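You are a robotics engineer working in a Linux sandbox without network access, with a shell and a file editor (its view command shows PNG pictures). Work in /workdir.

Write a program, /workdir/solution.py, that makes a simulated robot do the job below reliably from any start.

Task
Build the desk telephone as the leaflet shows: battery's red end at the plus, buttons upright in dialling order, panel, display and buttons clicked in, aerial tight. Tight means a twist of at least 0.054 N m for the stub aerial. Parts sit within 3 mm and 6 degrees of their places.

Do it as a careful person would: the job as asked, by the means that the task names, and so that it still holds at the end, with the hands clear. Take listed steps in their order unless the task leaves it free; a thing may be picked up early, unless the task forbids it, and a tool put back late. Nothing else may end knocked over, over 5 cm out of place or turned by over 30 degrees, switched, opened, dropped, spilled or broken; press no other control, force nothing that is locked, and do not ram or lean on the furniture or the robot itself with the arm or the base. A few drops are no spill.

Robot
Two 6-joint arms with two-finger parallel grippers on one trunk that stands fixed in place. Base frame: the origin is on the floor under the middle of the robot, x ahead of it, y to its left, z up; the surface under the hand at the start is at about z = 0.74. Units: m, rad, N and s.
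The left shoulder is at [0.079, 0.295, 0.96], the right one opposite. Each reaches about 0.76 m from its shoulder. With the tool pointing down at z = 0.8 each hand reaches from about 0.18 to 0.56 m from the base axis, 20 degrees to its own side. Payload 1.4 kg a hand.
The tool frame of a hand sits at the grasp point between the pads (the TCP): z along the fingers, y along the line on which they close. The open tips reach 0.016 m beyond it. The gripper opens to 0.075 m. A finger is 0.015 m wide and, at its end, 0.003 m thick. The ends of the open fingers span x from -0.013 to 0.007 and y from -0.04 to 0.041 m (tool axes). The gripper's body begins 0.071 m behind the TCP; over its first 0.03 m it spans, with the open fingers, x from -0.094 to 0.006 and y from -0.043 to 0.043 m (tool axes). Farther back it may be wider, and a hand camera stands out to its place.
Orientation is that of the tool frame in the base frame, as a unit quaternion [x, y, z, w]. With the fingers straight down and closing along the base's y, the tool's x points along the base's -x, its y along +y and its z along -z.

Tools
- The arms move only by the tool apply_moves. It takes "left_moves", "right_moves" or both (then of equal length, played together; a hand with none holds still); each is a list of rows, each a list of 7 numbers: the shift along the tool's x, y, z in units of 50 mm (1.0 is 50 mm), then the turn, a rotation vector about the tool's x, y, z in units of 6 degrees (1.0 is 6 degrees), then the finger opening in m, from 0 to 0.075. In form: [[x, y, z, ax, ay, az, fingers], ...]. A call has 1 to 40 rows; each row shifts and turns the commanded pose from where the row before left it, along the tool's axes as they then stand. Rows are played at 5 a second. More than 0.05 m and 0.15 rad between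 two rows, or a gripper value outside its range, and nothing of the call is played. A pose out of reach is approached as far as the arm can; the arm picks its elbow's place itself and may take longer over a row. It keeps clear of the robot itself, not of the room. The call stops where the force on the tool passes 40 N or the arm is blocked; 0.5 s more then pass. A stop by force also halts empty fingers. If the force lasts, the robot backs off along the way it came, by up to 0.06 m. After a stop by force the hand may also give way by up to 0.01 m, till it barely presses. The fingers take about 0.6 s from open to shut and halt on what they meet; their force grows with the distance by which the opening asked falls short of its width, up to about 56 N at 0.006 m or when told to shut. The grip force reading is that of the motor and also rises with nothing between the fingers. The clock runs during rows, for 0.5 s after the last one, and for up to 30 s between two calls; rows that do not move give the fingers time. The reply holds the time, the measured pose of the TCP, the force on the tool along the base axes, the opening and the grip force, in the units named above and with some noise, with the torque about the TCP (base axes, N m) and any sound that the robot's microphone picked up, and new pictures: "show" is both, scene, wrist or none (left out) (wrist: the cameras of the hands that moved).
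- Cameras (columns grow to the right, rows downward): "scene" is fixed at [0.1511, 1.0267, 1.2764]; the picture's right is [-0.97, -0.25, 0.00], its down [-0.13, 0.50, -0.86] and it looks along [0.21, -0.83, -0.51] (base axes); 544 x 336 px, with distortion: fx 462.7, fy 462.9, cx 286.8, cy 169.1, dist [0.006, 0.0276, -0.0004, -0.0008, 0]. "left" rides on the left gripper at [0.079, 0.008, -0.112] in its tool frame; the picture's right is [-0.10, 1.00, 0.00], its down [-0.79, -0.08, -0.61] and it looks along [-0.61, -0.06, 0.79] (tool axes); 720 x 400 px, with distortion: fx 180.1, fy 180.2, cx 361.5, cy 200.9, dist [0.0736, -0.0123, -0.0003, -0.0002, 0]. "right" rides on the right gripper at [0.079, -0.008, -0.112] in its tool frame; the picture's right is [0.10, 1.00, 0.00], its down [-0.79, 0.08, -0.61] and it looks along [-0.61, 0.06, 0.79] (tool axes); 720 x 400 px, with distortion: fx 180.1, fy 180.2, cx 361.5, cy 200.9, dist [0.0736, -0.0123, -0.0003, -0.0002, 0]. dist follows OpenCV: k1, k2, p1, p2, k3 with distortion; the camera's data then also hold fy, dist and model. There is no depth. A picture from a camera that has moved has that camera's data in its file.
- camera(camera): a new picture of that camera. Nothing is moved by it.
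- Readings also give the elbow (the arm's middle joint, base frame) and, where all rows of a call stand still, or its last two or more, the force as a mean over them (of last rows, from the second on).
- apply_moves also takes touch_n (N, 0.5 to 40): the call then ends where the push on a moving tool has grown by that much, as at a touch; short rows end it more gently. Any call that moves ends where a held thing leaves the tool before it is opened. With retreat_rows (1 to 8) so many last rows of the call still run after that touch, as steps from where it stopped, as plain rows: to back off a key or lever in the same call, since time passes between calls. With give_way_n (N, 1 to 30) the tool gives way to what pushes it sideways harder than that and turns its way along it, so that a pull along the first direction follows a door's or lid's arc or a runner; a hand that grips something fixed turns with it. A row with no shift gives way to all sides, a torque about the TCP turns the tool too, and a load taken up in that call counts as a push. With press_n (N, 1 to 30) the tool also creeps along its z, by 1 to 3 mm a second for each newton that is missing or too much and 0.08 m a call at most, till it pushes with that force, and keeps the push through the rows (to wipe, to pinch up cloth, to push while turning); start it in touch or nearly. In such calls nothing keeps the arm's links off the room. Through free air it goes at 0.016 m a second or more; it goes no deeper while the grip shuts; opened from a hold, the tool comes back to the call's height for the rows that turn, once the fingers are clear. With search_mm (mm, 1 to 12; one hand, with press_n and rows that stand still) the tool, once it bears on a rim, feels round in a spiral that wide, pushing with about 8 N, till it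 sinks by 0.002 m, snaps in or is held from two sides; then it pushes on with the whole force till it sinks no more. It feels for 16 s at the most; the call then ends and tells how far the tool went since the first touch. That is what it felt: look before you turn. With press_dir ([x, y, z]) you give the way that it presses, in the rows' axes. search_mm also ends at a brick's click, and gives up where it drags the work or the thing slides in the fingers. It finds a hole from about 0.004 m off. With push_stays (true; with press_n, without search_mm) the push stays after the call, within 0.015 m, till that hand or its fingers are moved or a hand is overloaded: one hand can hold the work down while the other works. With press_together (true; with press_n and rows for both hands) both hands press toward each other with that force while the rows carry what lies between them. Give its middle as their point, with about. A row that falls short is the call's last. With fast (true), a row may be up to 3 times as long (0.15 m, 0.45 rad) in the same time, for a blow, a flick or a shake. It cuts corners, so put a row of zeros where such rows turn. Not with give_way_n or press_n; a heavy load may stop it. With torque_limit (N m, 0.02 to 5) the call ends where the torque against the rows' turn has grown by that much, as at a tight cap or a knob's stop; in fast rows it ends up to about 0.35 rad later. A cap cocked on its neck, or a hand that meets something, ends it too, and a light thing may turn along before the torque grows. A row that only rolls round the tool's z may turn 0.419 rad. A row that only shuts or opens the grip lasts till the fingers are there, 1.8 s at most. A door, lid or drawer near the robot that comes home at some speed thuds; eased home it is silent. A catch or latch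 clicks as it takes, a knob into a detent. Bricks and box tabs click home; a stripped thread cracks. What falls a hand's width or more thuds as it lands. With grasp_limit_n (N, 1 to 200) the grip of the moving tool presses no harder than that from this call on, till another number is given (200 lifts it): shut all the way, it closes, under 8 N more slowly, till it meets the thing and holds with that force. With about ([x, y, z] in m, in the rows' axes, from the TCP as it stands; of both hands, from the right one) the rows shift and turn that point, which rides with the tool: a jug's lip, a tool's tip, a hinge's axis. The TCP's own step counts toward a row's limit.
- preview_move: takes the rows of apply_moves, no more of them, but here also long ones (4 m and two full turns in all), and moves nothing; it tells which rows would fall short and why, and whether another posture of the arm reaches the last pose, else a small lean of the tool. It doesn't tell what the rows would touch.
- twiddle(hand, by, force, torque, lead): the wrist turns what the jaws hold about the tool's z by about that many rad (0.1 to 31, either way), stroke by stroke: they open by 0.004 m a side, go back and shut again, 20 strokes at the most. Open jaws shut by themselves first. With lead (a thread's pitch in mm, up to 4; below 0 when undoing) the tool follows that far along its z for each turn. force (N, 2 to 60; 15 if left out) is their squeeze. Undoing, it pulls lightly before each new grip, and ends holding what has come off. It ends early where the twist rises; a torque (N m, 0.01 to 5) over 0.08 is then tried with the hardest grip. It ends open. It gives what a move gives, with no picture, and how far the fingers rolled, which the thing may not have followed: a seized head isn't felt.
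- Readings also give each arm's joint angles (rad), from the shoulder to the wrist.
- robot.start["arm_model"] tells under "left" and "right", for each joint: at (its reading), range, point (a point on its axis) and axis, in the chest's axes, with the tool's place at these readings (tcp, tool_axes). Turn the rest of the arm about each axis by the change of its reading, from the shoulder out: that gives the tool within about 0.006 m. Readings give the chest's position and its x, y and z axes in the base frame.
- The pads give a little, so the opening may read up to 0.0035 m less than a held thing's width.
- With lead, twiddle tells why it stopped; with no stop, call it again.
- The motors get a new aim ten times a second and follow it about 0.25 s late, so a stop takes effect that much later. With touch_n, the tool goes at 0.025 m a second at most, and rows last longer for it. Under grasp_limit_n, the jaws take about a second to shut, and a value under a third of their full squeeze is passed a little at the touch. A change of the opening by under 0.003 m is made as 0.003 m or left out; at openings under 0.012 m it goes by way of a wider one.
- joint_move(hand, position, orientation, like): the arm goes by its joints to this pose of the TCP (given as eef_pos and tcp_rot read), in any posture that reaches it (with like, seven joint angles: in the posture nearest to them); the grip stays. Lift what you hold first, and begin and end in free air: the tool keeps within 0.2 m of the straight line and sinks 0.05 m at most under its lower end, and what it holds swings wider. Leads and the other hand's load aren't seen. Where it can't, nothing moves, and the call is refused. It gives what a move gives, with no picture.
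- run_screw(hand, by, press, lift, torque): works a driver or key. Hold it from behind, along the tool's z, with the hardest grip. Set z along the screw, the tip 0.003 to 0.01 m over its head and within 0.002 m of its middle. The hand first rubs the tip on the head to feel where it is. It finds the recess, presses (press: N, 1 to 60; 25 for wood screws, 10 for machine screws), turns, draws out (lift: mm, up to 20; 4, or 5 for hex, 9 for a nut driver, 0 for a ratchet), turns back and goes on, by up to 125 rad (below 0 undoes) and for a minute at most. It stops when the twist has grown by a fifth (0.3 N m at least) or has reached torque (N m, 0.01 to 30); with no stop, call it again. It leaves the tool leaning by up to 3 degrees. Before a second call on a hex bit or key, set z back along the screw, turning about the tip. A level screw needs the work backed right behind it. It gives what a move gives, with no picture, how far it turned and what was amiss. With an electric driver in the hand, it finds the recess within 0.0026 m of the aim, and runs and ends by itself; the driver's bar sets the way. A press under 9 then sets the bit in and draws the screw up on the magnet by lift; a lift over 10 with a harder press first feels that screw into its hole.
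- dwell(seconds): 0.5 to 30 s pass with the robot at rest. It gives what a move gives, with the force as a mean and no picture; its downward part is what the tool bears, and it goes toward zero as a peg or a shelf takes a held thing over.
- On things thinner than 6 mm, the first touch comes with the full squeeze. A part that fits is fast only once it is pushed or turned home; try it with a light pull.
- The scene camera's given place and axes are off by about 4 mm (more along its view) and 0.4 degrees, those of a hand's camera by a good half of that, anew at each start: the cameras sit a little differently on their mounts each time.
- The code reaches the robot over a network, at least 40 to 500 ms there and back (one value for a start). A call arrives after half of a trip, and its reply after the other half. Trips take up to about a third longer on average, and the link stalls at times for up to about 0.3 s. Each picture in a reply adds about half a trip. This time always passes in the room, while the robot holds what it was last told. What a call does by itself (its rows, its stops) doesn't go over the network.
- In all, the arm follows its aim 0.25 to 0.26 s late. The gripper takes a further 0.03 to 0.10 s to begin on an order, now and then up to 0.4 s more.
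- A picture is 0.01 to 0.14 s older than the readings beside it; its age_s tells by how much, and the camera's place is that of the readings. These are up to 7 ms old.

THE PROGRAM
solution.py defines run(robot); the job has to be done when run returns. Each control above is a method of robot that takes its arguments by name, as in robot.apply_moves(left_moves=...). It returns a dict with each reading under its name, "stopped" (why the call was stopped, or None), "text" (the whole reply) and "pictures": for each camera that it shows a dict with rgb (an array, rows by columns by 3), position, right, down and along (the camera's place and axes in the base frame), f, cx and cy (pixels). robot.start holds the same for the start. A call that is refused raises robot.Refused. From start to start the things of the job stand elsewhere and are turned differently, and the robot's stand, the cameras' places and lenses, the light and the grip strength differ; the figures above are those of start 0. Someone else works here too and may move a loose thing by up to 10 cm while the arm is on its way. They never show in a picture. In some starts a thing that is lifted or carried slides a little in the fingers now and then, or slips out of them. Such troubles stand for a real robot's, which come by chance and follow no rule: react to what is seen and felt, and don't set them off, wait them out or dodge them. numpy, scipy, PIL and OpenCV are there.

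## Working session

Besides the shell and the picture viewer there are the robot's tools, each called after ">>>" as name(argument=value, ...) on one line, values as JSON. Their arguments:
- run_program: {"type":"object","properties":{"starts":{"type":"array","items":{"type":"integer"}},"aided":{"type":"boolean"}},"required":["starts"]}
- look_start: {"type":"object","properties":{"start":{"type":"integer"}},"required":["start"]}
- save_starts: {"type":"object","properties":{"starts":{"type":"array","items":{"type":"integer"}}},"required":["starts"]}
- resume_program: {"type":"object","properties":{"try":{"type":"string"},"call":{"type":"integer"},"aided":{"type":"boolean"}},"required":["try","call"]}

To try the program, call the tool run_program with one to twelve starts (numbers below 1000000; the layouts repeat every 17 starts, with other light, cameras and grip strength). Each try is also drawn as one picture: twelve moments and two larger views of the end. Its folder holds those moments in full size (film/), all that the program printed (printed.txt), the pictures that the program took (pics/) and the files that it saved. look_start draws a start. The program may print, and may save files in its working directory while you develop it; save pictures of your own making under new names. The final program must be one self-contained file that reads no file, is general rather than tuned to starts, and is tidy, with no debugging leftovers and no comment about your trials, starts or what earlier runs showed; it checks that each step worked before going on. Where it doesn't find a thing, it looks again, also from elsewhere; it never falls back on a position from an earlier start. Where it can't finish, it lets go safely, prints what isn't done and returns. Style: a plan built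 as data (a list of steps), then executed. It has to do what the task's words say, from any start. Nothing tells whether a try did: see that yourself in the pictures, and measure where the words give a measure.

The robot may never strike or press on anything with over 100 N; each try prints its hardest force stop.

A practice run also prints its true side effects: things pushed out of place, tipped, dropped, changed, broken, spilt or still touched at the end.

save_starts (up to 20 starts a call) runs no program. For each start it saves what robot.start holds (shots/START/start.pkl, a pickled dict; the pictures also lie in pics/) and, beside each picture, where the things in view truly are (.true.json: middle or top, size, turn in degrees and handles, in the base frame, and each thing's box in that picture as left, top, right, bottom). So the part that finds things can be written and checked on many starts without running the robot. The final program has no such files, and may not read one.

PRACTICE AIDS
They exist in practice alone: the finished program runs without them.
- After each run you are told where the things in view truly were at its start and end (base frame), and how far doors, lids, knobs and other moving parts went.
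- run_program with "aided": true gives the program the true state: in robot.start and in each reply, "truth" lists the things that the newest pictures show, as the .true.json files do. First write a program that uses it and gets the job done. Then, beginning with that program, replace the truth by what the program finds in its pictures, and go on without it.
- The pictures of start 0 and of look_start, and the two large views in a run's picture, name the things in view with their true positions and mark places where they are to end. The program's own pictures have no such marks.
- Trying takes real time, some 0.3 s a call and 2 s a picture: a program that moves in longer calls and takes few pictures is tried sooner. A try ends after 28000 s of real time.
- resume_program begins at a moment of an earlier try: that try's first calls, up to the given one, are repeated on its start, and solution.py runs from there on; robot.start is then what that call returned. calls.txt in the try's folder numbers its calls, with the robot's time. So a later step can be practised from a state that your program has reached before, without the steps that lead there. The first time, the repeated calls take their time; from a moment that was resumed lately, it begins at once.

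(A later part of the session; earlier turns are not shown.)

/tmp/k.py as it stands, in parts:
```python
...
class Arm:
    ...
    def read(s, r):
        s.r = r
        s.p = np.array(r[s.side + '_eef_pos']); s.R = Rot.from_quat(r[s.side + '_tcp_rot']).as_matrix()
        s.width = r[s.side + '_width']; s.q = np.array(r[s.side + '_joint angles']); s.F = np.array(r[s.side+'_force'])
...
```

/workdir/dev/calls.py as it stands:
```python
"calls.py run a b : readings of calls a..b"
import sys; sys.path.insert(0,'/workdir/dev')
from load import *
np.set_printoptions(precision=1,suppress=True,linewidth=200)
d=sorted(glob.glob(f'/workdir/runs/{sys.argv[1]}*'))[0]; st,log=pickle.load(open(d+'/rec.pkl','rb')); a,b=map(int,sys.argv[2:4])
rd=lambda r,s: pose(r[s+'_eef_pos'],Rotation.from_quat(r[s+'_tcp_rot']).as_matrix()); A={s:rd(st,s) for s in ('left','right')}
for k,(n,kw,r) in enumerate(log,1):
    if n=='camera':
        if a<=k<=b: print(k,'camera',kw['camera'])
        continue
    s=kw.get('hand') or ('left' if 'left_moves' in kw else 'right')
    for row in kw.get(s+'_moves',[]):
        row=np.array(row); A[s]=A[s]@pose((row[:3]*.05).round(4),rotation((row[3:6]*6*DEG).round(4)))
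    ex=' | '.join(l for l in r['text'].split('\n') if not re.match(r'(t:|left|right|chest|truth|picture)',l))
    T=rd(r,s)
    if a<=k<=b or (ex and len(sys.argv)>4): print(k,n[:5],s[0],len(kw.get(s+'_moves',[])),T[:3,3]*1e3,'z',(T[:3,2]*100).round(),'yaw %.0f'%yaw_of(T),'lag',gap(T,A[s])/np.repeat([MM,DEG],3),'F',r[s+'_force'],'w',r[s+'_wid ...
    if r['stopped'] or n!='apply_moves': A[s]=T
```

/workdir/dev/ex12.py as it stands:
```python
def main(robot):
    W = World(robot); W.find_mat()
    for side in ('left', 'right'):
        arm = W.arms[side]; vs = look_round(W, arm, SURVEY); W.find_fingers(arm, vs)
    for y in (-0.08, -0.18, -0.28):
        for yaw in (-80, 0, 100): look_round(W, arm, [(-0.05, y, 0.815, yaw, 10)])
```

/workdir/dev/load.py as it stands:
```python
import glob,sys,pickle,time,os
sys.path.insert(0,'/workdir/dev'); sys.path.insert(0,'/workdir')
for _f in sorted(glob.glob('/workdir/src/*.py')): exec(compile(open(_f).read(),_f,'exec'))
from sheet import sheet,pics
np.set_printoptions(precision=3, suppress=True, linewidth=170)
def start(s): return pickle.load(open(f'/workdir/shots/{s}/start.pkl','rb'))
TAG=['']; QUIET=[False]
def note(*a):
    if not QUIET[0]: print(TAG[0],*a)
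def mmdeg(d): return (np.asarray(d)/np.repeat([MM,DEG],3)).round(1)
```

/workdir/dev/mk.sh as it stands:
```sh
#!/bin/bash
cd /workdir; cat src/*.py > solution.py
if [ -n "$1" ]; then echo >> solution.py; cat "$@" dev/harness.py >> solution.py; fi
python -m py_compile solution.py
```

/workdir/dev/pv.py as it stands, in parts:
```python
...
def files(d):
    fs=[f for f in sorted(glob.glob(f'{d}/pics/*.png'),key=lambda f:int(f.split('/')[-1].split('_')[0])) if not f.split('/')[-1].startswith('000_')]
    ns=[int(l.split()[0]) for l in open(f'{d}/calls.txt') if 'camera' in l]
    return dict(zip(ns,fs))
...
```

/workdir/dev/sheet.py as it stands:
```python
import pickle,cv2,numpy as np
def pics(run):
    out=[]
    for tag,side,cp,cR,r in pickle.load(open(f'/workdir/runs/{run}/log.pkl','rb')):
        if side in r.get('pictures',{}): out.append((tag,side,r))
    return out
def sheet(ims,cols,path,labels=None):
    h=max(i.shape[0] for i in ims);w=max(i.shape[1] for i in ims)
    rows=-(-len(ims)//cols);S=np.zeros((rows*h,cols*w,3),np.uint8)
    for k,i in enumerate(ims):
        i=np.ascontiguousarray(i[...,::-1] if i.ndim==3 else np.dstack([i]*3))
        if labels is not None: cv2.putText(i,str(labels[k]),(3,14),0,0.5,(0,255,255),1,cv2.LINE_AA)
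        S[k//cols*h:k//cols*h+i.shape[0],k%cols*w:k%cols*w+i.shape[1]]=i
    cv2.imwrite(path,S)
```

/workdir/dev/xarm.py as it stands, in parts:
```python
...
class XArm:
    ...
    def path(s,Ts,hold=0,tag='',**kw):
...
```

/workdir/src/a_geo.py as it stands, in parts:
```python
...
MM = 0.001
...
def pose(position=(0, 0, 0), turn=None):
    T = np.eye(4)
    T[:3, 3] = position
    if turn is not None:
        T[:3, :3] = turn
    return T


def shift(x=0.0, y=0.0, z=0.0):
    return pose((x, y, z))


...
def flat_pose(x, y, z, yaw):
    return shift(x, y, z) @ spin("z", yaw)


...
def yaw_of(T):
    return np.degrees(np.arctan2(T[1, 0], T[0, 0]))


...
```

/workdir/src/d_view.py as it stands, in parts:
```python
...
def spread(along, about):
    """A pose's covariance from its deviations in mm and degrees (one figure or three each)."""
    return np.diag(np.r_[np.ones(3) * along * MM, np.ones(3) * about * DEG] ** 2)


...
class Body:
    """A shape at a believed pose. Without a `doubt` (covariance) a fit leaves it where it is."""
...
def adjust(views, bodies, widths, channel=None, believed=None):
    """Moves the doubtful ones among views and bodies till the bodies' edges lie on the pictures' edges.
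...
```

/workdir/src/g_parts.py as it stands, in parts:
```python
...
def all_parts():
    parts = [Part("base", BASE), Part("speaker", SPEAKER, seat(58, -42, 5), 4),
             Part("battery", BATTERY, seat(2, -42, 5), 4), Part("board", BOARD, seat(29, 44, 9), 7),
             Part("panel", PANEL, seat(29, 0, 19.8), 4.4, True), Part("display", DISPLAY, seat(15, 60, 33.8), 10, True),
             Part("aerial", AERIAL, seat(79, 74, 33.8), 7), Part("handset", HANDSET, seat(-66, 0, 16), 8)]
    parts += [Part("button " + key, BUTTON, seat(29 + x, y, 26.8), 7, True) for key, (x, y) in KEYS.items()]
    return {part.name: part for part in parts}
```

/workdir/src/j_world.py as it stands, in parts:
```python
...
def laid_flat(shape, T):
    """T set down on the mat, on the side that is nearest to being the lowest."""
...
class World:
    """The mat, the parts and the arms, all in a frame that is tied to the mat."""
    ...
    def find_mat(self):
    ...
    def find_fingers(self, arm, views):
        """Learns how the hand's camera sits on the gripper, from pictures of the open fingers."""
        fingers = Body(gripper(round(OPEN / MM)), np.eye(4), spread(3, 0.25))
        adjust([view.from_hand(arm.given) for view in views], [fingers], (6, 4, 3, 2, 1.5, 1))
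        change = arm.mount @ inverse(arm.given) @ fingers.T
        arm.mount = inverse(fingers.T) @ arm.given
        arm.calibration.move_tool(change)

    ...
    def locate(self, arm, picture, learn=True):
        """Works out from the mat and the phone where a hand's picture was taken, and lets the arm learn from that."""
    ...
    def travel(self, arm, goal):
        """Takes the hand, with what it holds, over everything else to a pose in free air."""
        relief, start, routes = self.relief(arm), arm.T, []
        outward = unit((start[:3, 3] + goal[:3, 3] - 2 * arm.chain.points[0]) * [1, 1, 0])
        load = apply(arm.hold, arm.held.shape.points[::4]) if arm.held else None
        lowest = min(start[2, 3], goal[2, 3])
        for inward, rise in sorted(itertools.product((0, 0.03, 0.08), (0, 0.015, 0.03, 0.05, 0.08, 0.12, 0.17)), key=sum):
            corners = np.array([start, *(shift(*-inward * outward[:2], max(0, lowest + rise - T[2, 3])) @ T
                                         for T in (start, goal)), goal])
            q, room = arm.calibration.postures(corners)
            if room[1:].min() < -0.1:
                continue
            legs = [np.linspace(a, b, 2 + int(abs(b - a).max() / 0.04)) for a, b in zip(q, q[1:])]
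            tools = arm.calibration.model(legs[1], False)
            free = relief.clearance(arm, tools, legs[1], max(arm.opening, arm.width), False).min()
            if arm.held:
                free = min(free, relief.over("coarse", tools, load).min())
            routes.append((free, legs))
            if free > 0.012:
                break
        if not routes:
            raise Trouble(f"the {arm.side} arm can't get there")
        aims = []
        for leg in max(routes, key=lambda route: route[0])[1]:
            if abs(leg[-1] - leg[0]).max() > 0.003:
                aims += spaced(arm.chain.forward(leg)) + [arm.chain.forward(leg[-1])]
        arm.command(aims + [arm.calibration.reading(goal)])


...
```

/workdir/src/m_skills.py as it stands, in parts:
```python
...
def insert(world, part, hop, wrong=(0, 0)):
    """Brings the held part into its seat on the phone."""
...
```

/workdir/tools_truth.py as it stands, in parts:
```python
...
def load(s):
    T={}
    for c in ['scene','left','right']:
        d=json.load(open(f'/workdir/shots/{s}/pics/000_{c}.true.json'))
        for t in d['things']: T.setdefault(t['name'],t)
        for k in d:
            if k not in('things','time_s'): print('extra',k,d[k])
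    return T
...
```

```bash
cd /workdir; python dev/calls.py 017_start18 1 1 | cut -c1-400; python - <<'E'
import sys; sys.path.insert(0,'/workdir/dev')
from load import *
np.set_printoptions(precision=2)
for s in [*range(17),18]:
    st=start(s) if s<17 else pickle.load(open('runs/017_start18/rec.pkl','rb'))[0]
    print(s,*[f"{np.array(st[k+'_eef_pos'])} yaw {yaw_of(pose(turn=Rotation.from_quat(st[k+'_tcp_rot']).as_matrix()))%360-180:.0f} q0 {st[k+'_joint angles'][0]:.2f}" for k in ('left','right')])
st,log=pickle.load(open('runs/017_start18/rec.pkl','rb')); print(np.array(log[0][1]['right_moves'])); print(log[0][2]['text'][:900])
E
```

```text
1 apply r 15 [ 189.9 -435.7 1029.8] z [  -0.   -1. -100.] yaw 179 lag [ -43.8 -130.9   44.9    1.7    6.2   -5.3] F [1.8, 0.0, 1.4] w 0.0751 
0 [0.33 0.22 1.  ] yaw -0 q0 0.25 [ 0.27 -0.07  1.01] yaw 1 q0 0.75
1 [0.31 0.13 0.97] yaw -1 q0 0.53 [ 0.32 -0.1   0.97] yaw 0 q0 0.58
2 [0.27 0.06 0.97] yaw -0 q0 0.76 [ 0.33 -0.22  0.97] yaw 0 q0 0.25
3 [0.26 0.09 1.01] yaw -0 q0 0.72 [ 0.31 -0.13  0.97] yaw 1 q0 0.53
4 [0.27 0.03 0.97] yaw -0 q0 0.81 [ 0.27 -0.28  1.03] yaw 0 q0 0.06
5 [0.32 0.09 0.97] yaw -1 q0 0.61 [ 0.33 -0.21  0.97] yaw 0 q0 0.27
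6 [0.31 0.11 0.97] yaw -1 q0 0.56 [ 0.25 -0.1   1.02] yaw 0 q0 0.70
7 [0.31 0.12 1.  ] yaw -0 q0 0.54 [ 0.24 -0.48  1.  ] yaw -1 q0 -0.68
8 [0.27 0.02 0.97] yaw -1 q0 0.83 [ 0.34 -0.26  0.97] yaw 0 q0 0.13
9 [0.26 0.07 1.01] yaw -1 q0 0.75 [ 0.29 -0.17  1.02] yaw 0 q0 0.44
10 [0.31 0.14 0.97] yaw -0 q0 0.51 [ 0.31 -0.14  0.97] yaw 0 q0 0.52
11 [0.27 0.04 0.97] yaw -0 q0 0.79 [ 0.37 -0.24  0.97] yaw 0 q0 0.18
12 [0.32 0.09 0.97] yaw -0 q0 0.60 [ 0.3  -0.15  0.97] yaw 1 q0 0.48
13 [0.27 0.05 0.97] yaw -0 q0 0.78 [ 0.32 -0.24  0.97] yaw 0 q0 0.21
14 [0.27 0.06 0.97] yaw -1 q0 0.77 [ 0.37 -0.26  0.97] yaw 1 q0 0.10
15 [0.35 0.19 0.97] yaw -1 q0 0.32 [ 0.32 -0.1   0.97] yaw 0 q0 0.58
16 [0.27 0.05 0.97] yaw -1 q0 0.77 [ 0.32 -0.23  0.97] yaw 0 q0 0.23
18 [0.32 0.11 0.97] yaw -0 q0 0.56 [ 0.26 -0.46  1.01] yaw -1 q0 -0.58
[[ 0.51  0.14 -0.16 -0.02 -0.02 -0.02  0.07]
 [ 0.51  0.19 -0.16  0.01  0.02  0.    0.07]
 [ 0.51  0.22 -0.11  0.01  0.02  0.    0.07]
 [ 0.    0.   -0.    0.    0.   -0.    0.07]
 [-0.14  0.64 -0.03  0.14 -0.13 -0.14  0.07]
 [-0.04  0.66 -0.02  0.11 -0.18 -0.15  0.07]
 [ 0.08  0.65 -0.01  0.05 -0.23 -0.16  0.07]
 [ 0.2   0.63  0.01 -0.02 -0.27 -0.16  0.07]
 [ 0.32  0.57  0.03 -0.13 -0.3  -0.17  0.07]
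 [-0.    0.    0.    0.    0.   -0.    0.07]
 [-0.51 -0.16  0.33  0.05  0.01 -0.    0.07]
 [-0.46 -0.24  0.36  0.05  0.01 -0.    0.07]
 [-0.39 -0.3   0.39  0.05  0.01 -0.    0.07]
 [-0.    0.   -0.    0.   -0.    0.    0.07]
 [-0.01  0.03 -0.04 -0.01  0.    0.03  0.07]]
t: 2.0
left_eef_pos: [0.3154, 0.111, 0.9676]
left_tcp_rot: [0.004, 1.0, -0.004, 0.001]
left_force: [0.5, 0.3, 0.4]
left_wrist_torque: [-0.02, 0.01, 0.02]
left_width: 0.0751
left_grip_force: 0.0
left_joint angles: [0.562, 0.311, 0.0, 1.515, 1.311, 1.564, 0.552]
left_elbow: [0.1452, 0.246, 1.211]
right_eef_pos: [0.1899, -0.4357, 1.0298]
right_tcp_rot: [0.009, 1.0, -0.005, -0.002]
right_force: [1.8, 0.0, 1.4]
right_wrist_torque: [-0.03, -0.08, -0.03]
right_width: 0.0751
right_grip_force: 0.0
right_joint angles: [-0.656, -0.18, 0.0, 1.791, 1.527, 1.581, -0.639]
right_elbow: [0.039, -0.283, 1.2199]
right hand out of reach, approached as far as the arm can: row 3 (row 3: joint 4 at its end (1 is at the shoulder); short by 0.008 m and 0.0 rad)
right joints allow a turn about the tool's z of: [1.92, -0.175]
chest position: [-0.0, -0.0, 0.9601]
chest axes: [[1.0, 0.0, 0.0], [0.0, 1.0, 0.0], [0.0,
```

```bash
cd /workdir; python - <<'E'
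p='src/j_world.py'; s=open(p).read()
s=s.replace('''            if room[1:].min() < -0.1:
                continue''','''            if room[1:].min() < -0.1 or inward and corners[1:3, 0, 3].min() < 0.24:
                continue''')
s=s.replace('''            routes.append((free, legs))''','''            routes.append((max(free, -0.2), legs))''')
open(p,'w').write(s)
E
dev/mk.sh dev/ex12.py
```

```text
(no output)
```

>>> run_program(starts=[18,26,27,28,29,30,31,32,33], aided=true)

```text
start 18: the program ran to its end; ended at 113 s after 48 calls; force stops 0; side effects: none; picture: runs/018_start18/film.png
truly, at the start (base frame, m): telephone base middle [0.515, 0.08, 0.758], turned -90.0 degrees; phone cell pack middle [0.389, 0.358, 0.752], turned -96.0 degrees; round loudspeaker middle [0.45, 0.416, 0.753], turned 118.0 degrees; main circuit board middle [0.648, -0.125, 0.759], turned -90.0 degrees; cordless handset middle [0.587, 0.402, 0.764], turned -96.0 degrees; keypad panel middle [0.515, 0.28, 0.758], turned -90.0 degrees; display unit middle [0.413, -0.329, 0.755], turned 43.0 degrees; number one button middle [0.395, -0.244, 0.753], turned -166.0 degrees; number two button middle [0.512, -0.132, 0.754], turned -86.0 degrees; number three button middle [0.376, -0.12, 0.753], turned 81.0 degrees; number four button middle [0.496, -0.263, 0.753], turned 172.0 degrees; number five button middle [0.46, -0.132, 0.754], turned -97.0 degrees; number six button middle [0.565, -0.041, 0.753], turned 99.0 degrees; call button middle [0.46, -0.08, 0.754], turned -87.0 degrees; number seven button middle [0.532, -0.187, 0.753], turned -42.0 degrees; number eight button middle [0.361, -0.008, 0.753], turned -34.0 degrees
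truly, at the end (base frame, m): telephone base middle [0.515, 0.08, 0.758], turned -90.0 degrees; phone cell pack middle [0.389, 0.358, 0.752], turned -96.0 degrees; round loudspeaker middle [0.45, 0.416, 0.753], turned 118.0 degrees; main circuit board middle [0.648, -0.125, 0.759], turned -90.0 degrees; cordless handset middle [0.587, 0.402, 0.764], turned -96.0 degrees; keypad panel middle [0.515, 0.28, 0.758], turned -90.0 degrees; display unit middle [0.413, -0.329, 0.755], turned 43.0 degrees; number one button middle [0.395, -0.244, 0.753], turned -166.0 degrees; number two button middle [0.512, -0.132, 0.754], turned -86.0 degrees; number three button middle [0.376, -0.12, 0.753], turned 81.0 degrees; number four button middle [0.496, -0.263, 0.753], turned 172.0 degrees; number five button middle [0.46, -0.132, 0.754], turned -97.0 degrees; number six button middle [0.565, -0.041, 0.753], turned 99.0 degrees; call button middle [0.46, -0.08, 0.754], turned -87.0 degrees; number seven button middle [0.532, -0.187, 0.753], turned -42.0 degrees; number eight button middle [0.361, -0.008, 0.753], turned -34.0 degrees
calls 48 cpu 4

start 26: the program ran to its end; ended at 98 s after 48 calls; force stops 0; side effects: none; picture: runs/018_start26/film.png
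truly, at the start (base frame, m): telephone base middle [0.402, 0.018, 0.758], turned -174.0 degrees; phone cell pack middle [0.42, 0.43, 0.752], turned 89.0 degrees; round loudspeaker middle [0.312, 0.472, 0.751], turned -34.0 degrees; main circuit board middle [0.598, -0.175, 0.759], turned -90.0 degrees; cordless handset middle [0.465, 0.348, 0.764], turned -90.0 degrees; keypad panel middle [0.465, 0.23, 0.758], turned -90.0 degrees; display unit middle [0.599, -0.399, 0.755], turned 71.0 degrees; number one button middle [0.375, -0.274, 0.753], turned -61.0 degrees; number two button middle [0.462, -0.182, 0.754], turned -86.0 degrees; number three button middle [0.358, -0.182, 0.754], turned -91.0 degrees; number four button middle [0.462, -0.286, 0.754], turned -89.0 degrees; number five button middle [0.41, -0.182, 0.754], turned -97.0 degrees; number six button middle [0.535, -0.156, 0.753], turned 40.0 degrees; call button middle [0.423, -0.106, 0.753], turned -170.0 degrees; number seven button middle [0.462, -0.234, 0.754], turned -96.0 degrees; number eight button middle [0.322, -0.153, 0.753], turned 119.0 degrees
truly, at the end (base frame, m): telephone base middle [0.402, 0.018, 0.758], turned -174.0 degrees; phone cell pack middle [0.42, 0.43, 0.752], turned 89.0 degrees; round loudspeaker middle [0.312, 0.472, 0.751], turned -34.0 degrees; main circuit board middle [0.598, -0.175, 0.759], turned -90.0 degrees; cordless handset middle [0.465, 0.348, 0.764], turned -90.0 degrees; keypad panel middle [0.465, 0.23, 0.758], turned -90.0 degrees; display unit middle [0.599, -0.399, 0.755], turned 71.0 degrees; number one button middle [0.375, -0.274, 0.753], turned -61.0 degrees; number two button middle [0.462, -0.182, 0.754], turned -86.0 degrees; number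 three button middle [0.358, -0.182, 0.754], turned -91.0 degrees; number four button middle [0.462, -0.286, 0.754], turned -89.0 degrees; number five button middle [0.41, -0.182, 0.754], turned -97.0 degrees; number six button middle [0.535, -0.156, 0.753], turned 40.0 degrees; call button middle [0.423, -0.106, 0.753], turned -170.0 degrees; number seven button middle [0.462, -0.234, 0.754], turned -96.0 degrees; number eight button middle [0.322, -0.153, 0.753], turned 119.0 degrees
calls 48 cpu 4

start 27: the program ran to its end; ended at 105 s after 48 calls; force stops 0; side effects: none; picture: runs/018_start27/film.png
truly, at the start (base frame, m): telephone base middle [0.537, 0.127, 0.758], turned -156.0 degrees; phone cell pack middle [0.344, 0.19, 0.752], turned -86.0 degrees; round loudspeaker middle [0.36, 0.52, 0.753], turned 74.0 degrees; main circuit board middle [0.598, -0.075, 0.759], turned -90.0 degrees; cordless handset middle [0.539, 0.538, 0.762], turned 12.0 degrees; keypad panel middle [0.465, 0.33, 0.758], turned -90.0 degrees; display unit middle [0.569, -0.279, 0.755], turned -39.0 degrees; number one button middle [0.348, -0.175, 0.753], turned -110.0 degrees; number two button middle [0.462, -0.082, 0.754], turned -86.0 degrees; number three button middle [0.358, -0.082, 0.754], turned -91.0 degrees; number four button middle [0.474, -0.212, 0.753], turned 77.0 degrees; number five button middle [0.41, -0.082, 0.754], turned -97.0 degrees; number six button middle [0.514, -0.03, 0.754], turned -82.0 degrees; call button middle [0.396, -0.027, 0.753], turned 70.0 degrees; number seven button middle [0.462, -0.134, 0.754], turned -96.0 degrees; number eight button middle [0.313, -0.062, 0.753], turned 121.0 degrees
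truly, at the end (base frame, m): telephone base middle [0.537, 0.127, 0.758], turned -156.0 degrees; phone cell pack middle [0.344, 0.19, 0.752], turned -86.0 degrees; round loudspeaker middle [0.36, 0.52, 0.753], turned 74.0 degrees; main circuit board middle [0.598, -0.075, 0.759], turned -90.0 degrees; cordless handset middle [0.539, 0.538, 0.762], turned 12.0 degrees; keypad panel middle [0.465, 0.33, 0.758], turned -90.0 degrees; display unit middle [0.569, -0.279, 0.755], turned -39.0 degrees; number one button middle [0.348, -0.175, 0.753], turned -110.0 degrees; number two button middle [0.462, -0.082, 0.754], turned -86.0 degrees; number three button middle [0.358, -0.082, 0.754], turned -91.0 degrees; number four button middle [0.474, -0.212, 0.753], turned 77.0 degrees; number five button middle [0.41, -0.082, 0.754], turned -97.0 degrees; call button middle [0.396, -0.027, 0.753], turned 70.0 degrees; number seven button middle [0.462, -0.134, 0.754], turned -96.0 degrees; number eight button middle [0.313, -0.062, 0.753], turned 121.0 degrees; number nine button middle [0.441, -0.211, 0.753], turned -146.0 degrees
calls 48 cpu 4

start 28: the program ran to its end; ended at 101 s after 48 calls; force stops 0; side effects: none; picture: runs/018_start28/film.png
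truly, at the start (base frame, m): telephone base middle [0.415, 0.03, 0.758], turned -90.0 degrees; phone cell pack middle [0.382, 0.407, 0.752], turned -17.0 degrees; round loudspeaker middle [0.275, 0.406, 0.753], turned -179.0 degrees; main circuit board middle [0.548, -0.175, 0.759], turned -90.0 degrees; cordless handset middle [0.509, 0.404, 0.764], turned 8.0 degrees; keypad panel middle [0.373, 0.236, 0.758], turned -93.0 degrees; display unit middle [0.519, -0.308, 0.755], turned -144.0 degrees; number one button middle [0.308, -0.286, 0.754], turned -94.0 degrees; number two button middle [0.432, -0.178, 0.753], turned -5.0 degrees; number three button middle [0.29, -0.184, 0.753], turned 8.0 degrees; number four button middle [0.412, -0.286, 0.754], turned -89.0 degrees; number five button middle [0.36, -0.182, 0.754], turned -97.0 degrees; number six button middle [0.49, -0.157, 0.753], turned -173.0 degrees; call button middle [0.354, -0.105, 0.753], turned -111.0 degrees; number seven button middle [0.396, -0.213, 0.753], turned 159.0 degrees; number eight button middle [0.262, -0.103, 0.753], turned 153.0 degrees
truly, at the end (base frame, m): telephone base middle [0.415, 0.03, 0.758], turned -90.0 degrees; phone cell pack middle [0.382, 0.407, 0.752], turned -17.0 degrees; round loudspeaker middle [0.275, 0.406, 0.753], turned -179.0 degrees; main circuit board middle [0.548, -0.175, 0.759], turned -90.0 degrees; cordless handset middle [0.509, 0.404, 0.764], turned 8.0 degrees; keypad panel middle [0.373, 0.236, 0.758], turned -93.0 degrees; display unit middle [0.519, -0.308, 0.755], turned -144.0 degrees; number one button middle [0.308, -0.286, 0.754], turned -94.0 degrees; number two button middle [0.432, -0.178, 0.753], turned -5.0 degrees;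 number three button middle [0.29, -0.184, 0.753], turned 8.0 degrees; number four button middle [0.412, -0.286, 0.754], turned -89.0 degrees; number five button middle [0.36, -0.182, 0.754], turned -97.0 degrees; number six button middle [0.49, -0.157, 0.753], turned -173.0 degrees; call button middle [0.354, -0.105, 0.753], turned -111.0 degrees; number seven button middle [0.396, -0.213, 0.753], turned 159.0 degrees; number eight button middle [0.262, -0.103, 0.753], turned 153.0 degrees
calls 48 cpu 4

start 29: the program ran to its end; ended at 103 s after 48 calls; force stops 0; side effects: none; picture: runs/018_start29/film.png
truly, at the start (base frame, m): telephone base middle [0.564, 0.09, 0.758], turned -1.0 degrees; phone cell pack middle [0.42, 0.219, 0.752], turned 78.0 degrees; round loudspeaker middle [0.422, 0.367, 0.753], turned 11.0 degrees; main circuit board middle [0.698, -0.138, 0.759], turned -90.0 degrees; cordless handset middle [0.657, 0.445, 0.764], turned -154.0 degrees; keypad panel middle [0.567, 0.267, 0.758], turned -90.0 degrees; display unit middle [0.527, -0.321, 0.755], turned -96.0 degrees; number one button middle [0.458, -0.248, 0.754], turned -94.0 degrees; number two button middle [0.562, -0.145, 0.754], turned -86.0 degrees; number three button middle [0.453, -0.16, 0.753], turned 13.0 degrees; number four button middle [0.562, -0.249, 0.754], turned -89.0 degrees; number five button middle [0.51, -0.145, 0.754], turned -97.0 degrees; number six button middle [0.614, -0.093, 0.754], turned -82.0 degrees; call button middle [0.512, -0.11, 0.753], turned 135.0 degrees; number seven button middle [0.551, -0.18, 0.753], turned -42.0 degrees; number eight button middle [0.418, -0.039, 0.753], turned 7.0 degrees
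truly, at the end (base frame, m): telephone base middle [0.564, 0.09, 0.758], turned -1.0 degrees; phone cell pack middle [0.42, 0.219, 0.752], turned 78.0 degrees; round loudspeaker middle [0.422, 0.367, 0.753], turned 11.0 degrees; main circuit board middle [0.698, -0.138, 0.759], turned -90.0 degrees; cordless handset middle [0.657, 0.445, 0.764], turned -154.0 degrees; keypad panel middle [0.567, 0.267, 0.758], turned -90.0 degrees; display unit middle [0.527, -0.321, 0.755], turned -96.0 degrees; number one button middle [0.458, -0.248, 0.754], turned -94.0 degrees; number two button middle [0.562, -0.145, 0.754], turned -86.0 degrees; number three button middle [0.453, -0.16, 0.753], turned 13.0 degrees; number four button middle [0.562, -0.249, 0.754], turned -89.0 degrees; number five button middle [0.51, -0.145, 0.754], turned -97.0 degrees; number six button middle [0.614, -0.093, 0.754], turned -82.0 degrees; call button middle [0.512, -0.11, 0.753], turned 135.0 degrees; number seven button middle [0.551, -0.18, 0.753], turned -42.0 degrees; number eight button middle [0.418, -0.039, 0.753], turned 7.0 degrees
calls 48 cpu 4

start 30: the program ran to its end; ended at 115 s after 48 calls; force stops 0; side effects: none; picture: runs/018_start30/film.png
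truly, at the start (base frame, m): telephone base middle [0.381, 0.049, 0.758], turned 90.0 degrees; phone cell pack middle [0.349, 0.463, 0.751], turned -146.0 degrees; round loudspeaker middle [0.261, 0.201, 0.753], turned 6.0 degrees; main circuit board middle [0.548, -0.175, 0.759], turned -90.0 degrees; cordless handset middle [0.478, 0.464, 0.762], turned 134.0 degrees; keypad panel middle [0.415, 0.23, 0.758], turned -90.0 degrees; display unit middle [0.546, -0.364, 0.755], turned -174.0 degrees; number one button middle [0.308, -0.286, 0.754], turned -94.0 degrees; number two button middle [0.412, -0.182, 0.754], turned -86.0 degrees; number three button middle [0.308, -0.182, 0.754], turned -91.0 degrees; number four button middle [0.412, -0.286, 0.754], turned -89.0 degrees; number five button middle [0.377, -0.211, 0.753], turned -104.0 degrees; number six button middle [0.463, -0.099, 0.753], turned 167.0 degrees; call button middle [0.341, -0.113, 0.753], turned -74.0 degrees; number seven button middle [0.434, -0.229, 0.753], turned -69.0 degrees; number eight button middle [0.261, -0.09, 0.753], turned -58.0 degrees
truly, at the end (base frame, m): telephone base middle [0.381, 0.049, 0.758], turned 90.0 degrees; phone cell pack middle [0.349, 0.463, 0.751], turned -146.0 degrees; round loudspeaker middle [0.261, 0.201, 0.753], turned 6.0 degrees; main circuit board middle [0.548, -0.175, 0.759], turned -90.0 degrees; cordless handset middle [0.478, 0.464, 0.762], turned 134.0 degrees; keypad panel middle [0.415, 0.23, 0.758], turned -90.0 degrees; display unit middle [0.546, -0.364, 0.755], turned -174.0 degrees; number one button middle [0.308, -0.286, 0.754], turned -94.0 degrees; number two button middle [0.412, -0.182, 0.754], turned -86.0 degrees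; number three button middle [0.308, -0.182, 0.754], turned -91.0 degrees; number four button middle [0.412, -0.286, 0.754], turned -89.0 degrees; number five button middle [0.377, -0.211, 0.753], turned -104.0 degrees; number six button middle [0.463, -0.099, 0.753], turned 167.0 degrees; call button middle [0.341, -0.113, 0.753], turned -74.0 degrees; number seven button middle [0.434, -0.229, 0.753], turned -69.0 degrees; number eight button middle [0.261, -0.09, 0.753], turned -58.0 degrees
calls 48 cpu 4

start 31: the program ran to its end; ended at 98 s after 48 calls; force stops 0; side effects: none; picture: runs/018_start31/film.png
truly, at the start (base frame, m): telephone base middle [0.415, -0.02, 0.758], turned -90.0 degrees; phone cell pack middle [0.262, 0.241, 0.752], turned 52.0 degrees; round loudspeaker middle [0.262, 0.149, 0.753], turned 30.0 degrees; main circuit board middle [0.548, -0.225, 0.759], turned -90.0 degrees; cordless handset middle [0.415, 0.298, 0.764], turned -90.0 degrees; keypad panel middle [0.415, 0.18, 0.758], turned -90.0 degrees; display unit middle [0.4, -0.428, 0.755], turned 118.0 degrees; number one button middle [0.308, -0.336, 0.754], turned -94.0 degrees; number two button middle [0.412, -0.232, 0.754], turned -86.0 degrees; number three button middle [0.308, -0.232, 0.754], turned -91.0 degrees; number four button middle [0.407, -0.352, 0.753], turned 25.0 degrees; number five button middle [0.342, -0.221, 0.753], turned 27.0 degrees; number six button middle [0.458, -0.149, 0.753], turned -53.0 degrees; call button middle [0.341, -0.175, 0.753], turned 89.0 degrees; number seven button middle [0.441, -0.268, 0.753], turned 139.0 degrees; number eight button middle [0.303, -0.142, 0.753], turned -112.0 degrees
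truly, at the end (base frame, m): telephone base middle [0.415, -0.02, 0.758], turned -90.0 degrees; phone cell pack middle [0.262, 0.241, 0.752], turned 52.0 degrees; round loudspeaker middle [0.262, 0.149, 0.753], turned 30.0 degrees; main circuit board middle [0.548, -0.225, 0.759], turned -90.0 degrees; cordless handset middle [0.415, 0.298, 0.764], turned -90.0 degrees; keypad panel middle [0.415, 0.18, 0.758], turned -90.0 degrees; display unit middle [0.4, -0.428, 0.755], turned 118.0 degrees; number one button middle [0.308, -0.336, 0.754], turned -94.0 degrees; number two button middle [0.412, -0.232, 0.754], turned -86.0 degrees; number three button middle [0.308, -0.232, 0.754], turned -91.0 degrees; number four button middle [0.407, -0.352, 0.753], turned 25.0 degrees; number five button middle [0.342, -0.221, 0.753], turned 27.0 degrees; number six button middle [0.458, -0.149, 0.753], turned -53.0 degrees; call button middle [0.341, -0.175, 0.753], turned 89.0 degrees; number seven button middle [0.441, -0.268, 0.753], turned 139.0 degrees; number eight button middle [0.303, -0.142, 0.753], turned -112.0 degrees
calls 48 cpu 4

start 32: the program ran to its end; ended at 101 s after 48 calls; force stops 0; side effects: none; picture: runs/018_start32/film.png
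truly, at the start (base frame, m): telephone base middle [0.579, 0.117, 0.758], turned 0.0 degrees; phone cell pack middle [0.376, 0.539, 0.752], turned -13.0 degrees; round loudspeaker middle [0.391, 0.45, 0.753], turned -89.0 degrees; main circuit board middle [0.65, -0.077, 0.759], turned -90.0 degrees; cordless handset middle [0.516, 0.445, 0.764], turned -90.0 degrees; keypad panel middle [0.517, 0.327, 0.758], turned -90.0 degrees; display unit middle [0.619, -0.264, 0.755], turned 52.0 degrees; number one button middle [0.41, -0.189, 0.754], turned -94.0 degrees; number two button middle [0.514, -0.085, 0.754], turned -86.0 degrees; number three button middle [0.41, -0.085, 0.754], turned -91.0 degrees; number four button middle [0.484, -0.202, 0.753], turned -50.0 degrees; number five button middle [0.444, -0.073, 0.753], turned -77.0 degrees; number six button middle [0.566, -0.033, 0.754], turned -82.0 degrees; call button middle [0.462, -0.033, 0.754], turned -87.0 degrees; number seven button middle [0.515, -0.155, 0.753], turned 164.0 degrees; number eight button middle [0.394, 0.051, 0.753], turned -78.0 degrees
truly, at the end (base frame, m): telephone base middle [0.579, 0.117, 0.758], turned 0.0 degrees; phone cell pack middle [0.376, 0.539, 0.752], turned -13.0 degrees; round loudspeaker middle [0.391, 0.45, 0.753], turned -89.0 degrees; main circuit board middle [0.65, -0.077, 0.759], turned -90.0 degrees; cordless handset middle [0.516, 0.445, 0.764], turned -90.0 degrees; keypad panel middle [0.517, 0.327, 0.758], turned -90.0 degrees; display unit middle [0.619, -0.264, 0.755], turned 52.0 degrees; number one button middle [0.41, -0.189, 0.754], turned -94.0 degrees; number two button middle [0.514, -0.085, 0.754], turned -86.0 degrees; number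 three button middle [0.41, -0.085, 0.754], turned -91.0 degrees; number four button middle [0.484, -0.202, 0.753], turned -50.0 degrees; number five button middle [0.444, -0.073, 0.753], turned -77.0 degrees; number six button middle [0.566, -0.033, 0.754], turned -82.0 degrees; call button middle [0.462, -0.033, 0.754], turned -87.0 degrees; number seven button middle [0.515, -0.155, 0.753], turned 164.0 degrees; number eight button middle [0.394, 0.051, 0.753], turned -78.0 degrees
calls 48 cpu 4

start 33: the program ran to its end; ended at 100 s after 48 calls; force stops 0; side effects: none; picture: runs/018_start33/film.png
truly, at the start (base frame, m): telephone base middle [0.577, -0.048, 0.758], turned 94.0 degrees; phone cell pack middle [0.563, 0.42, 0.75], turned -3.0 degrees; round loudspeaker middle [0.395, 0.308, 0.753], turned -19.0 degrees; main circuit board middle [0.648, -0.225, 0.759], turned -90.0 degrees; cordless handset middle [0.515, 0.298, 0.764], turned -90.0 degrees; keypad panel middle [0.515, 0.18, 0.758], turned -90.0 degrees; display unit middle [0.624, -0.439, 0.755], turned 141.0 degrees; number one button middle [0.408, -0.336, 0.754], turned -94.0 degrees; number two button middle [0.549, -0.234, 0.753], turned 129.0 degrees; number three button middle [0.379, -0.243, 0.753], turned -11.0 degrees; number four button middle [0.546, -0.319, 0.753], turned 165.0 degrees; number five button middle [0.46, -0.232, 0.754], turned -97.0 degrees; number six button middle [0.564, -0.194, 0.753], turned -79.0 degrees; call button middle [0.46, -0.18, 0.754], turned -87.0 degrees; number seven button middle [0.488, -0.294, 0.753], turned -86.0 degrees; number eight button middle [0.376, -0.096, 0.753], turned 140.0 degrees
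truly, at the end (base frame, m): telephone base middle [0.577, -0.048, 0.758], turned 94.0 degrees; phone cell pack middle [0.563, 0.42, 0.75], turned -3.0 degrees; round loudspeaker middle [0.395, 0.308, 0.753], turned -19.0 degrees; main circuit board middle [0.648, -0.225, 0.759], turned -90.0 degrees; cordless handset middle [0.515, 0.298, 0.764], turned -90.0 degrees; keypad panel middle [0.515, 0.18, 0.758], turned -90.0 degrees; display unit middle [0.624, -0.439, 0.755], turned 141.0 degrees; number one button middle [0.408, -0.336, 0.754], turned -94.0 degrees; number two button middle [0.549, -0.234, 0.753], turned 129.0 degrees; number three button middle [0.379, -0.243, 0.753], turned -11.0 degrees; number four button middle [0.546, -0.319, 0.753], turned 165.0 degrees; number five button middle [0.46, -0.232, 0.754], turned -97.0 degrees; number six button middle [0.564, -0.194, 0.753], turned -79.0 degrees; call button middle [0.46, -0.18, 0.754], turned -87.0 degrees; number seven button middle [0.488, -0.294, 0.753], turned -86.0 degrees; number eight button middle [0.376, -0.096, 0.753], turned 140.0 degrees
calls 48 cpu 4
```

```bash
cd /workdir; cat > dev/data.py <<'E'
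"recorded surveys: raw(s) -> start, [(side, picture, width)], truth"
from load import *
from pv import files
NAMES={'telephone base':'base','phone cell pack':'battery','round loudspeaker':'speaker','main circuit board':'board','cordless handset':'handset','keypad panel':'panel','display unit':'display','call button':'button call','star button':'button *','hash button':'button #'}
NAMES.update({f'number {w} button':f'button {k}' for k,w in enumerate('zero one two three four five six seven eight nine'.split())})
def raw(s):
    d=sorted(glob.glob(f'/workdir/runs/01[78]_start{s}'))[-1]; st,log=pickle.load(open(d+'/rec.pkl','rb')); F=files(d); out=[]; truth={}
    for t in st['truth']: truth[t['name']]=t
    for k,(n,kw,r) in enumerate(log,1):
        for t in r.get('truth') or []: truth.setdefault(t['name'],t)
        if n=='camera':
            p=dict(r['pictures'][kw['camera']]); p['rgb']=cv2.imread(F[k])[...,::-1].copy(); out.append((kw['camera'],p))
    return st,out,{NAMES.get(k,'aerial' if 'aerial' in k else k):v for k,v in truth.items()}
def located(s,n=99):
    st,ps,truth=raw(s)
    class R: start=st
    W=World(R); W.find_mat(); vs=[]
    for k,(side,p) in enumerate(ps[:n]):
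        v=W.locate(W.arms[side],p); v.side=side; v.picture=p; vs.append(v)
        if k in(6,13): W.find_fingers(W.arms[side],vs[-7:])
    return W,vs,truth
E
cat > /tmp/t.py <<'E'
import sys; sys.path.insert(0,'/workdir/dev')
from data import *
for s in range(17,34): 
    st,ps,truth=raw(s); print(s,len(truth),[k for k in truth if k not in all_parts()],[k for k in all_parts() if k not in truth])
W,vs,truth=located(20)
ims=[(255*(v.rgb[::-1,::-1]/255.)**.8).astype(np.uint8) for v in vs]
sheet([ims[i] for i in (0,1,3,4,7,8,10,11)],2,'/tmp/a.png')
E
python /tmp/t.py
```

```text
17 19 [] ['aerial', 'button #']
18 16 [] ['aerial', 'button 9', 'button *', 'button 0', 'button #']
19 16 [] ['aerial', 'button 9', 'button *', 'button 0', 'button #']
20 18 [] ['aerial', 'button 0', 'button #']
21 16 [] ['aerial', 'button 9', 'button *', 'button 0', 'button #']
22 21 ['blue work mat'] ['button #']
23 16 [] ['aerial', 'button 9', 'button *', 'button 0', 'button #']
24 16 [] ['aerial', 'button 9', 'button *', 'button 0', 'button #']
25 16 [] ['aerial', 'button 9', 'button *', 'button 0', 'button #']
26 18 [] ['aerial', 'button 0', 'button #']
27 17 [] ['aerial', 'button *', 'button 0', 'button #']
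28 17 [] ['aerial', 'button *', 'button 0', 'button #']
29 17 [] ['aerial', 'button *', 'button 0', 'button #']
30 17 [] ['aerial', 'button *', 'button 0', 'button #']
31 16 [] ['aerial', 'button 9', 'button *', 'button 0', 'button #']
32 16 [] ['aerial', 'button 9', 'button *', 'button 0', 'button #']
33 17 [] ['aerial', 'button 9', 'button 0', 'button #']
```

View /tmp/a.png

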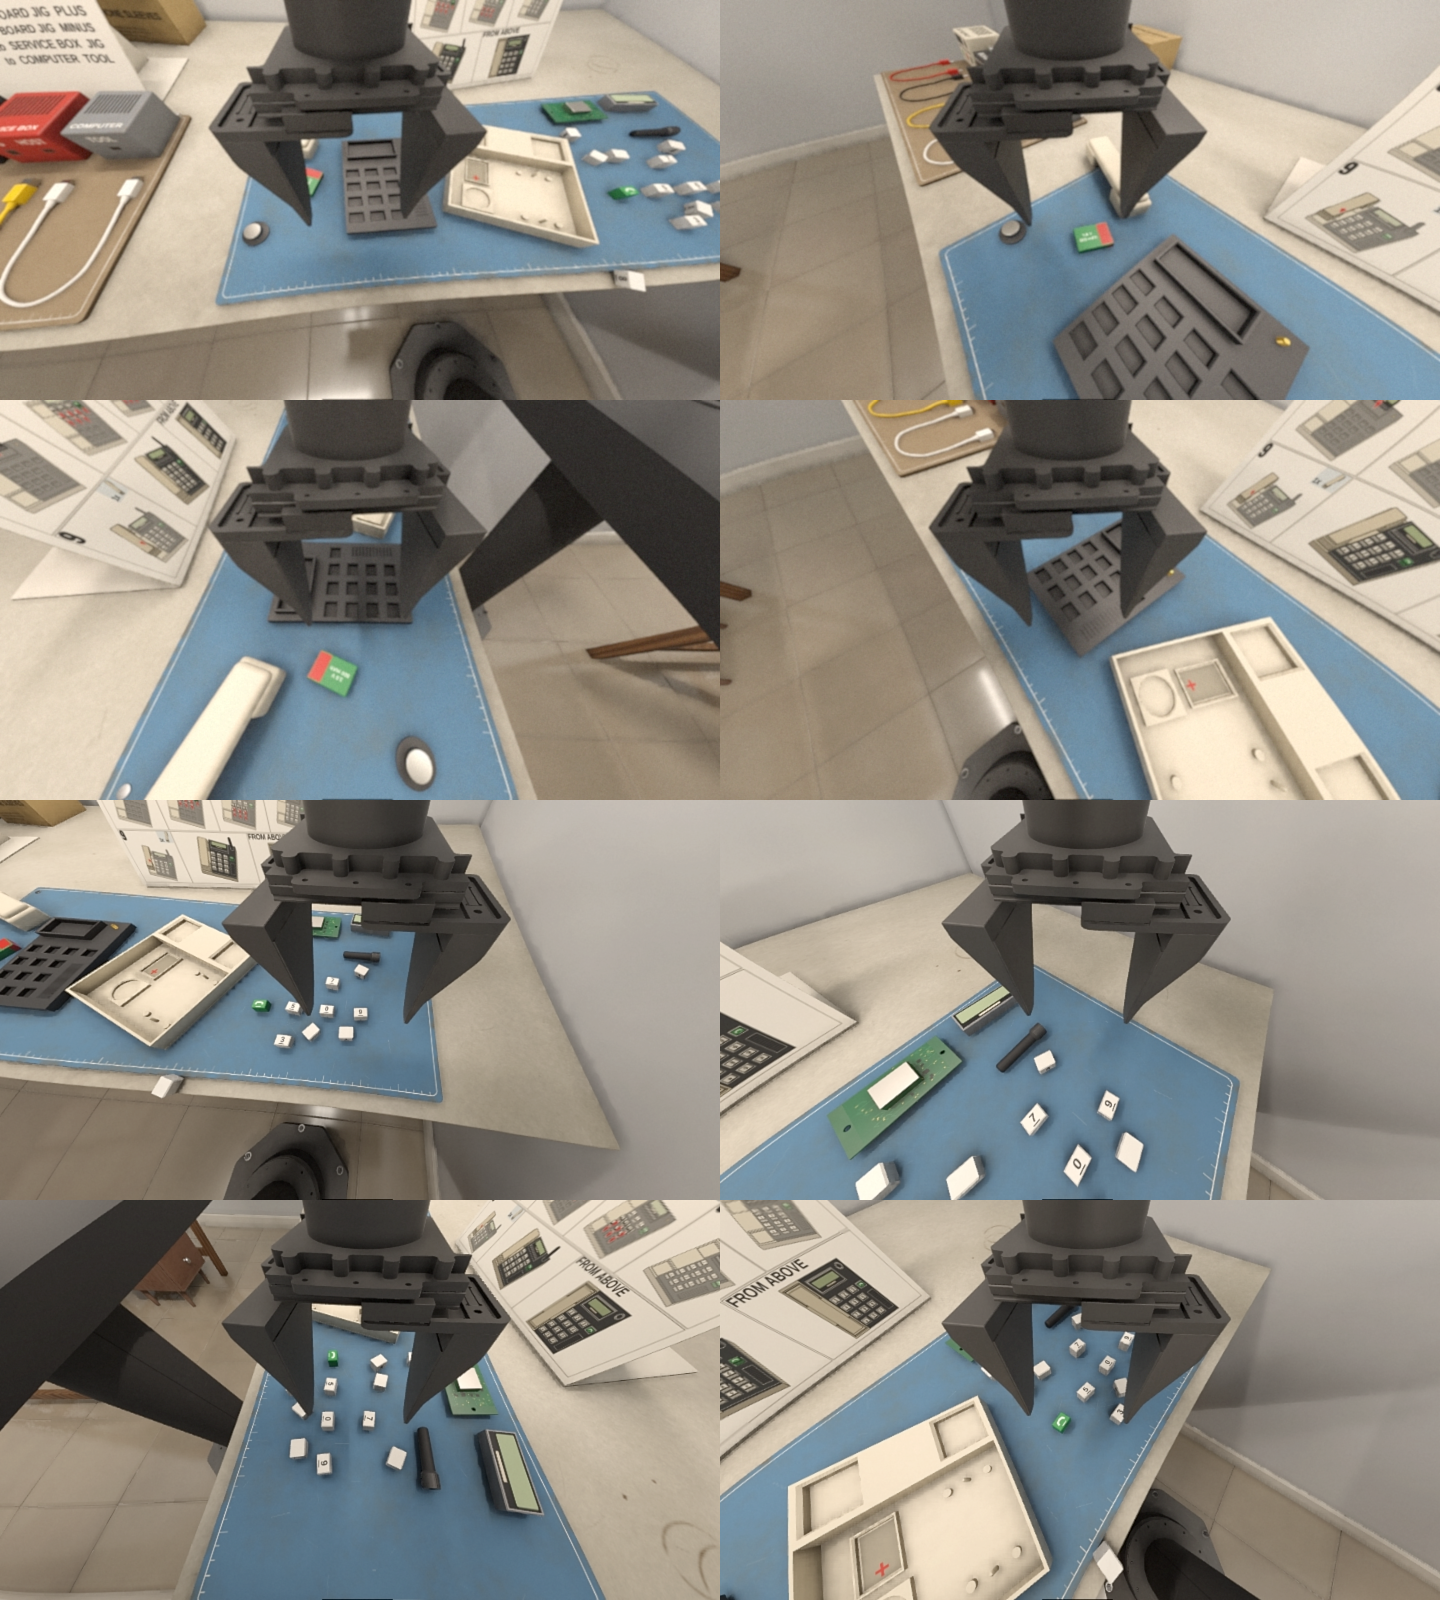

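```bash
cd /workdir; cat > /tmp/t.py <<'E'
import sys; sys.path.insert(0,'/workdir/dev')
from data import *
QUIET[0]=True
def tpose(p,t,lying=None):
    if t['tilt']>45: return None
    return laid_flat(p.shape,flat_pose(*t['centre'],t['yaw'])@shift(*-p.shape.middle))
for s in (17,18,20,24,29,33):
    W,vs,truth=located(s,14)
    d=W.mat.T[:2,3]-(np.array(truth['board']['centre'][:2])+[-.1183,.204]); bodies=[]
    for n in ('base','panel','battery','display','handset','button 5','button 2','button 7','button 1'):
        T=tpose(W.parts[n],truth[n])
        if T is not None: bodies.append(Body(W.parts[n].shape,shift(*d)@T))
    out=[]
    for v in vs:
        arm=W.arms[v.side]; T0=v.T
        v2=W.locate(arm,v.picture,False); T1=v2.T; v2.blockers=bodies; best=(-1,)
        for dy in np.arange(-12,13,3)*MM:
            v2.T=shift(y=dy)@T1; v2.doubt=spread([2,5,2],.5); sup,am=adjust([v2],[W.mat]+bodies,(2,1.5,1)); sc=sup@am
            if sc>best[0]: best=(sc,v2.T)
        out.append((T0[1,3]-best[1][1,3],T1[1,3]-best[1][1,3]))
    print(s,'d',d/MM); print((np.array(out).T/MM).round(1))
E
time python /tmp/t.py
```

```text
17 d [ 9.866 -2.955]
[[-1.2 -0.8 -0.1 -1.3  0.3 -0.1 -0.6 -0.7 -1.  -1.8 -0.1  1.6 -0.2 -0.6]
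 [-0.8 -1.  -0.2 -0.8 -0.1 -0.  -0.4 -0.5 -0.7 -1.6  0.4  1.5 -0.4 -0.6]]
18 d [0.566 2.18 ]
[[-1.4 -0.8  1.  -0.1  0.2 -1.  -0.8  0.6 -1.2  2.9  0.8 -2.3 -1.  -0.6]
 [-0.6 -0.7 -0.2 -1.2 -0.2 -1.4 -0.8 -1.1 -1.3  1.1  0.9 -1.4 -0.9 -0.5]]
20 d [-3.318  4.855]
[[-1.5 -0.8  1.8  1.4  1.  -1.   0.4  0.  -0.7 -1.3 -0.6 -1.5 -0.9 -0.7]
 [-1.2 -0.8  0.3 -0.   0.6 -1.2  0.4 -0.1 -0.7 -1.1  0.7 -0.8 -0.8 -0.9]]
24 d [0.172 4.714]
[[-0.6 -1.   0.6  0.8  0.   0.5  1.1 -0.2 -1.  -2.5 -2.6 -2.  -1.4 -1.3]
 [-0.3 -1.   0.1  0.4 -0.1 -0.2  1.2 -1.3 -1.3 -1.6 -1.2 -1.9 -0.9 -1.3]]
29 d [3.123 4.689]
[[-2.2 -1.   0.4  0.4  0.7 -1.4 -0.3 -0.3 -2.3 -2.7  1.3 -0.2 -1.5 -2.8]
 [-1.8 -0.8 -0.5  0.1  0.6 -1.6 -0.4 -0.6 -2.3 -1.8  1.  -1.2 -1.5 -2.7]]
33 d [-6.125  6.199]
[[-2.3 -1.3  0.4 -1.4 -0.5 -1.5 -1.5 -1.4 -1.3 -1.6 -1.6 -2.9 -1.6 -3.6]
 [-0.8 -1.3 -0.4 -2.9 -0.4 -1.6 -1.6 -1.1 -1.2 -1.6 -1.  -3.6 -1.6 -3.7]]
real	0m35.814s
user	0m35.637s
sys	0m0.193s
```

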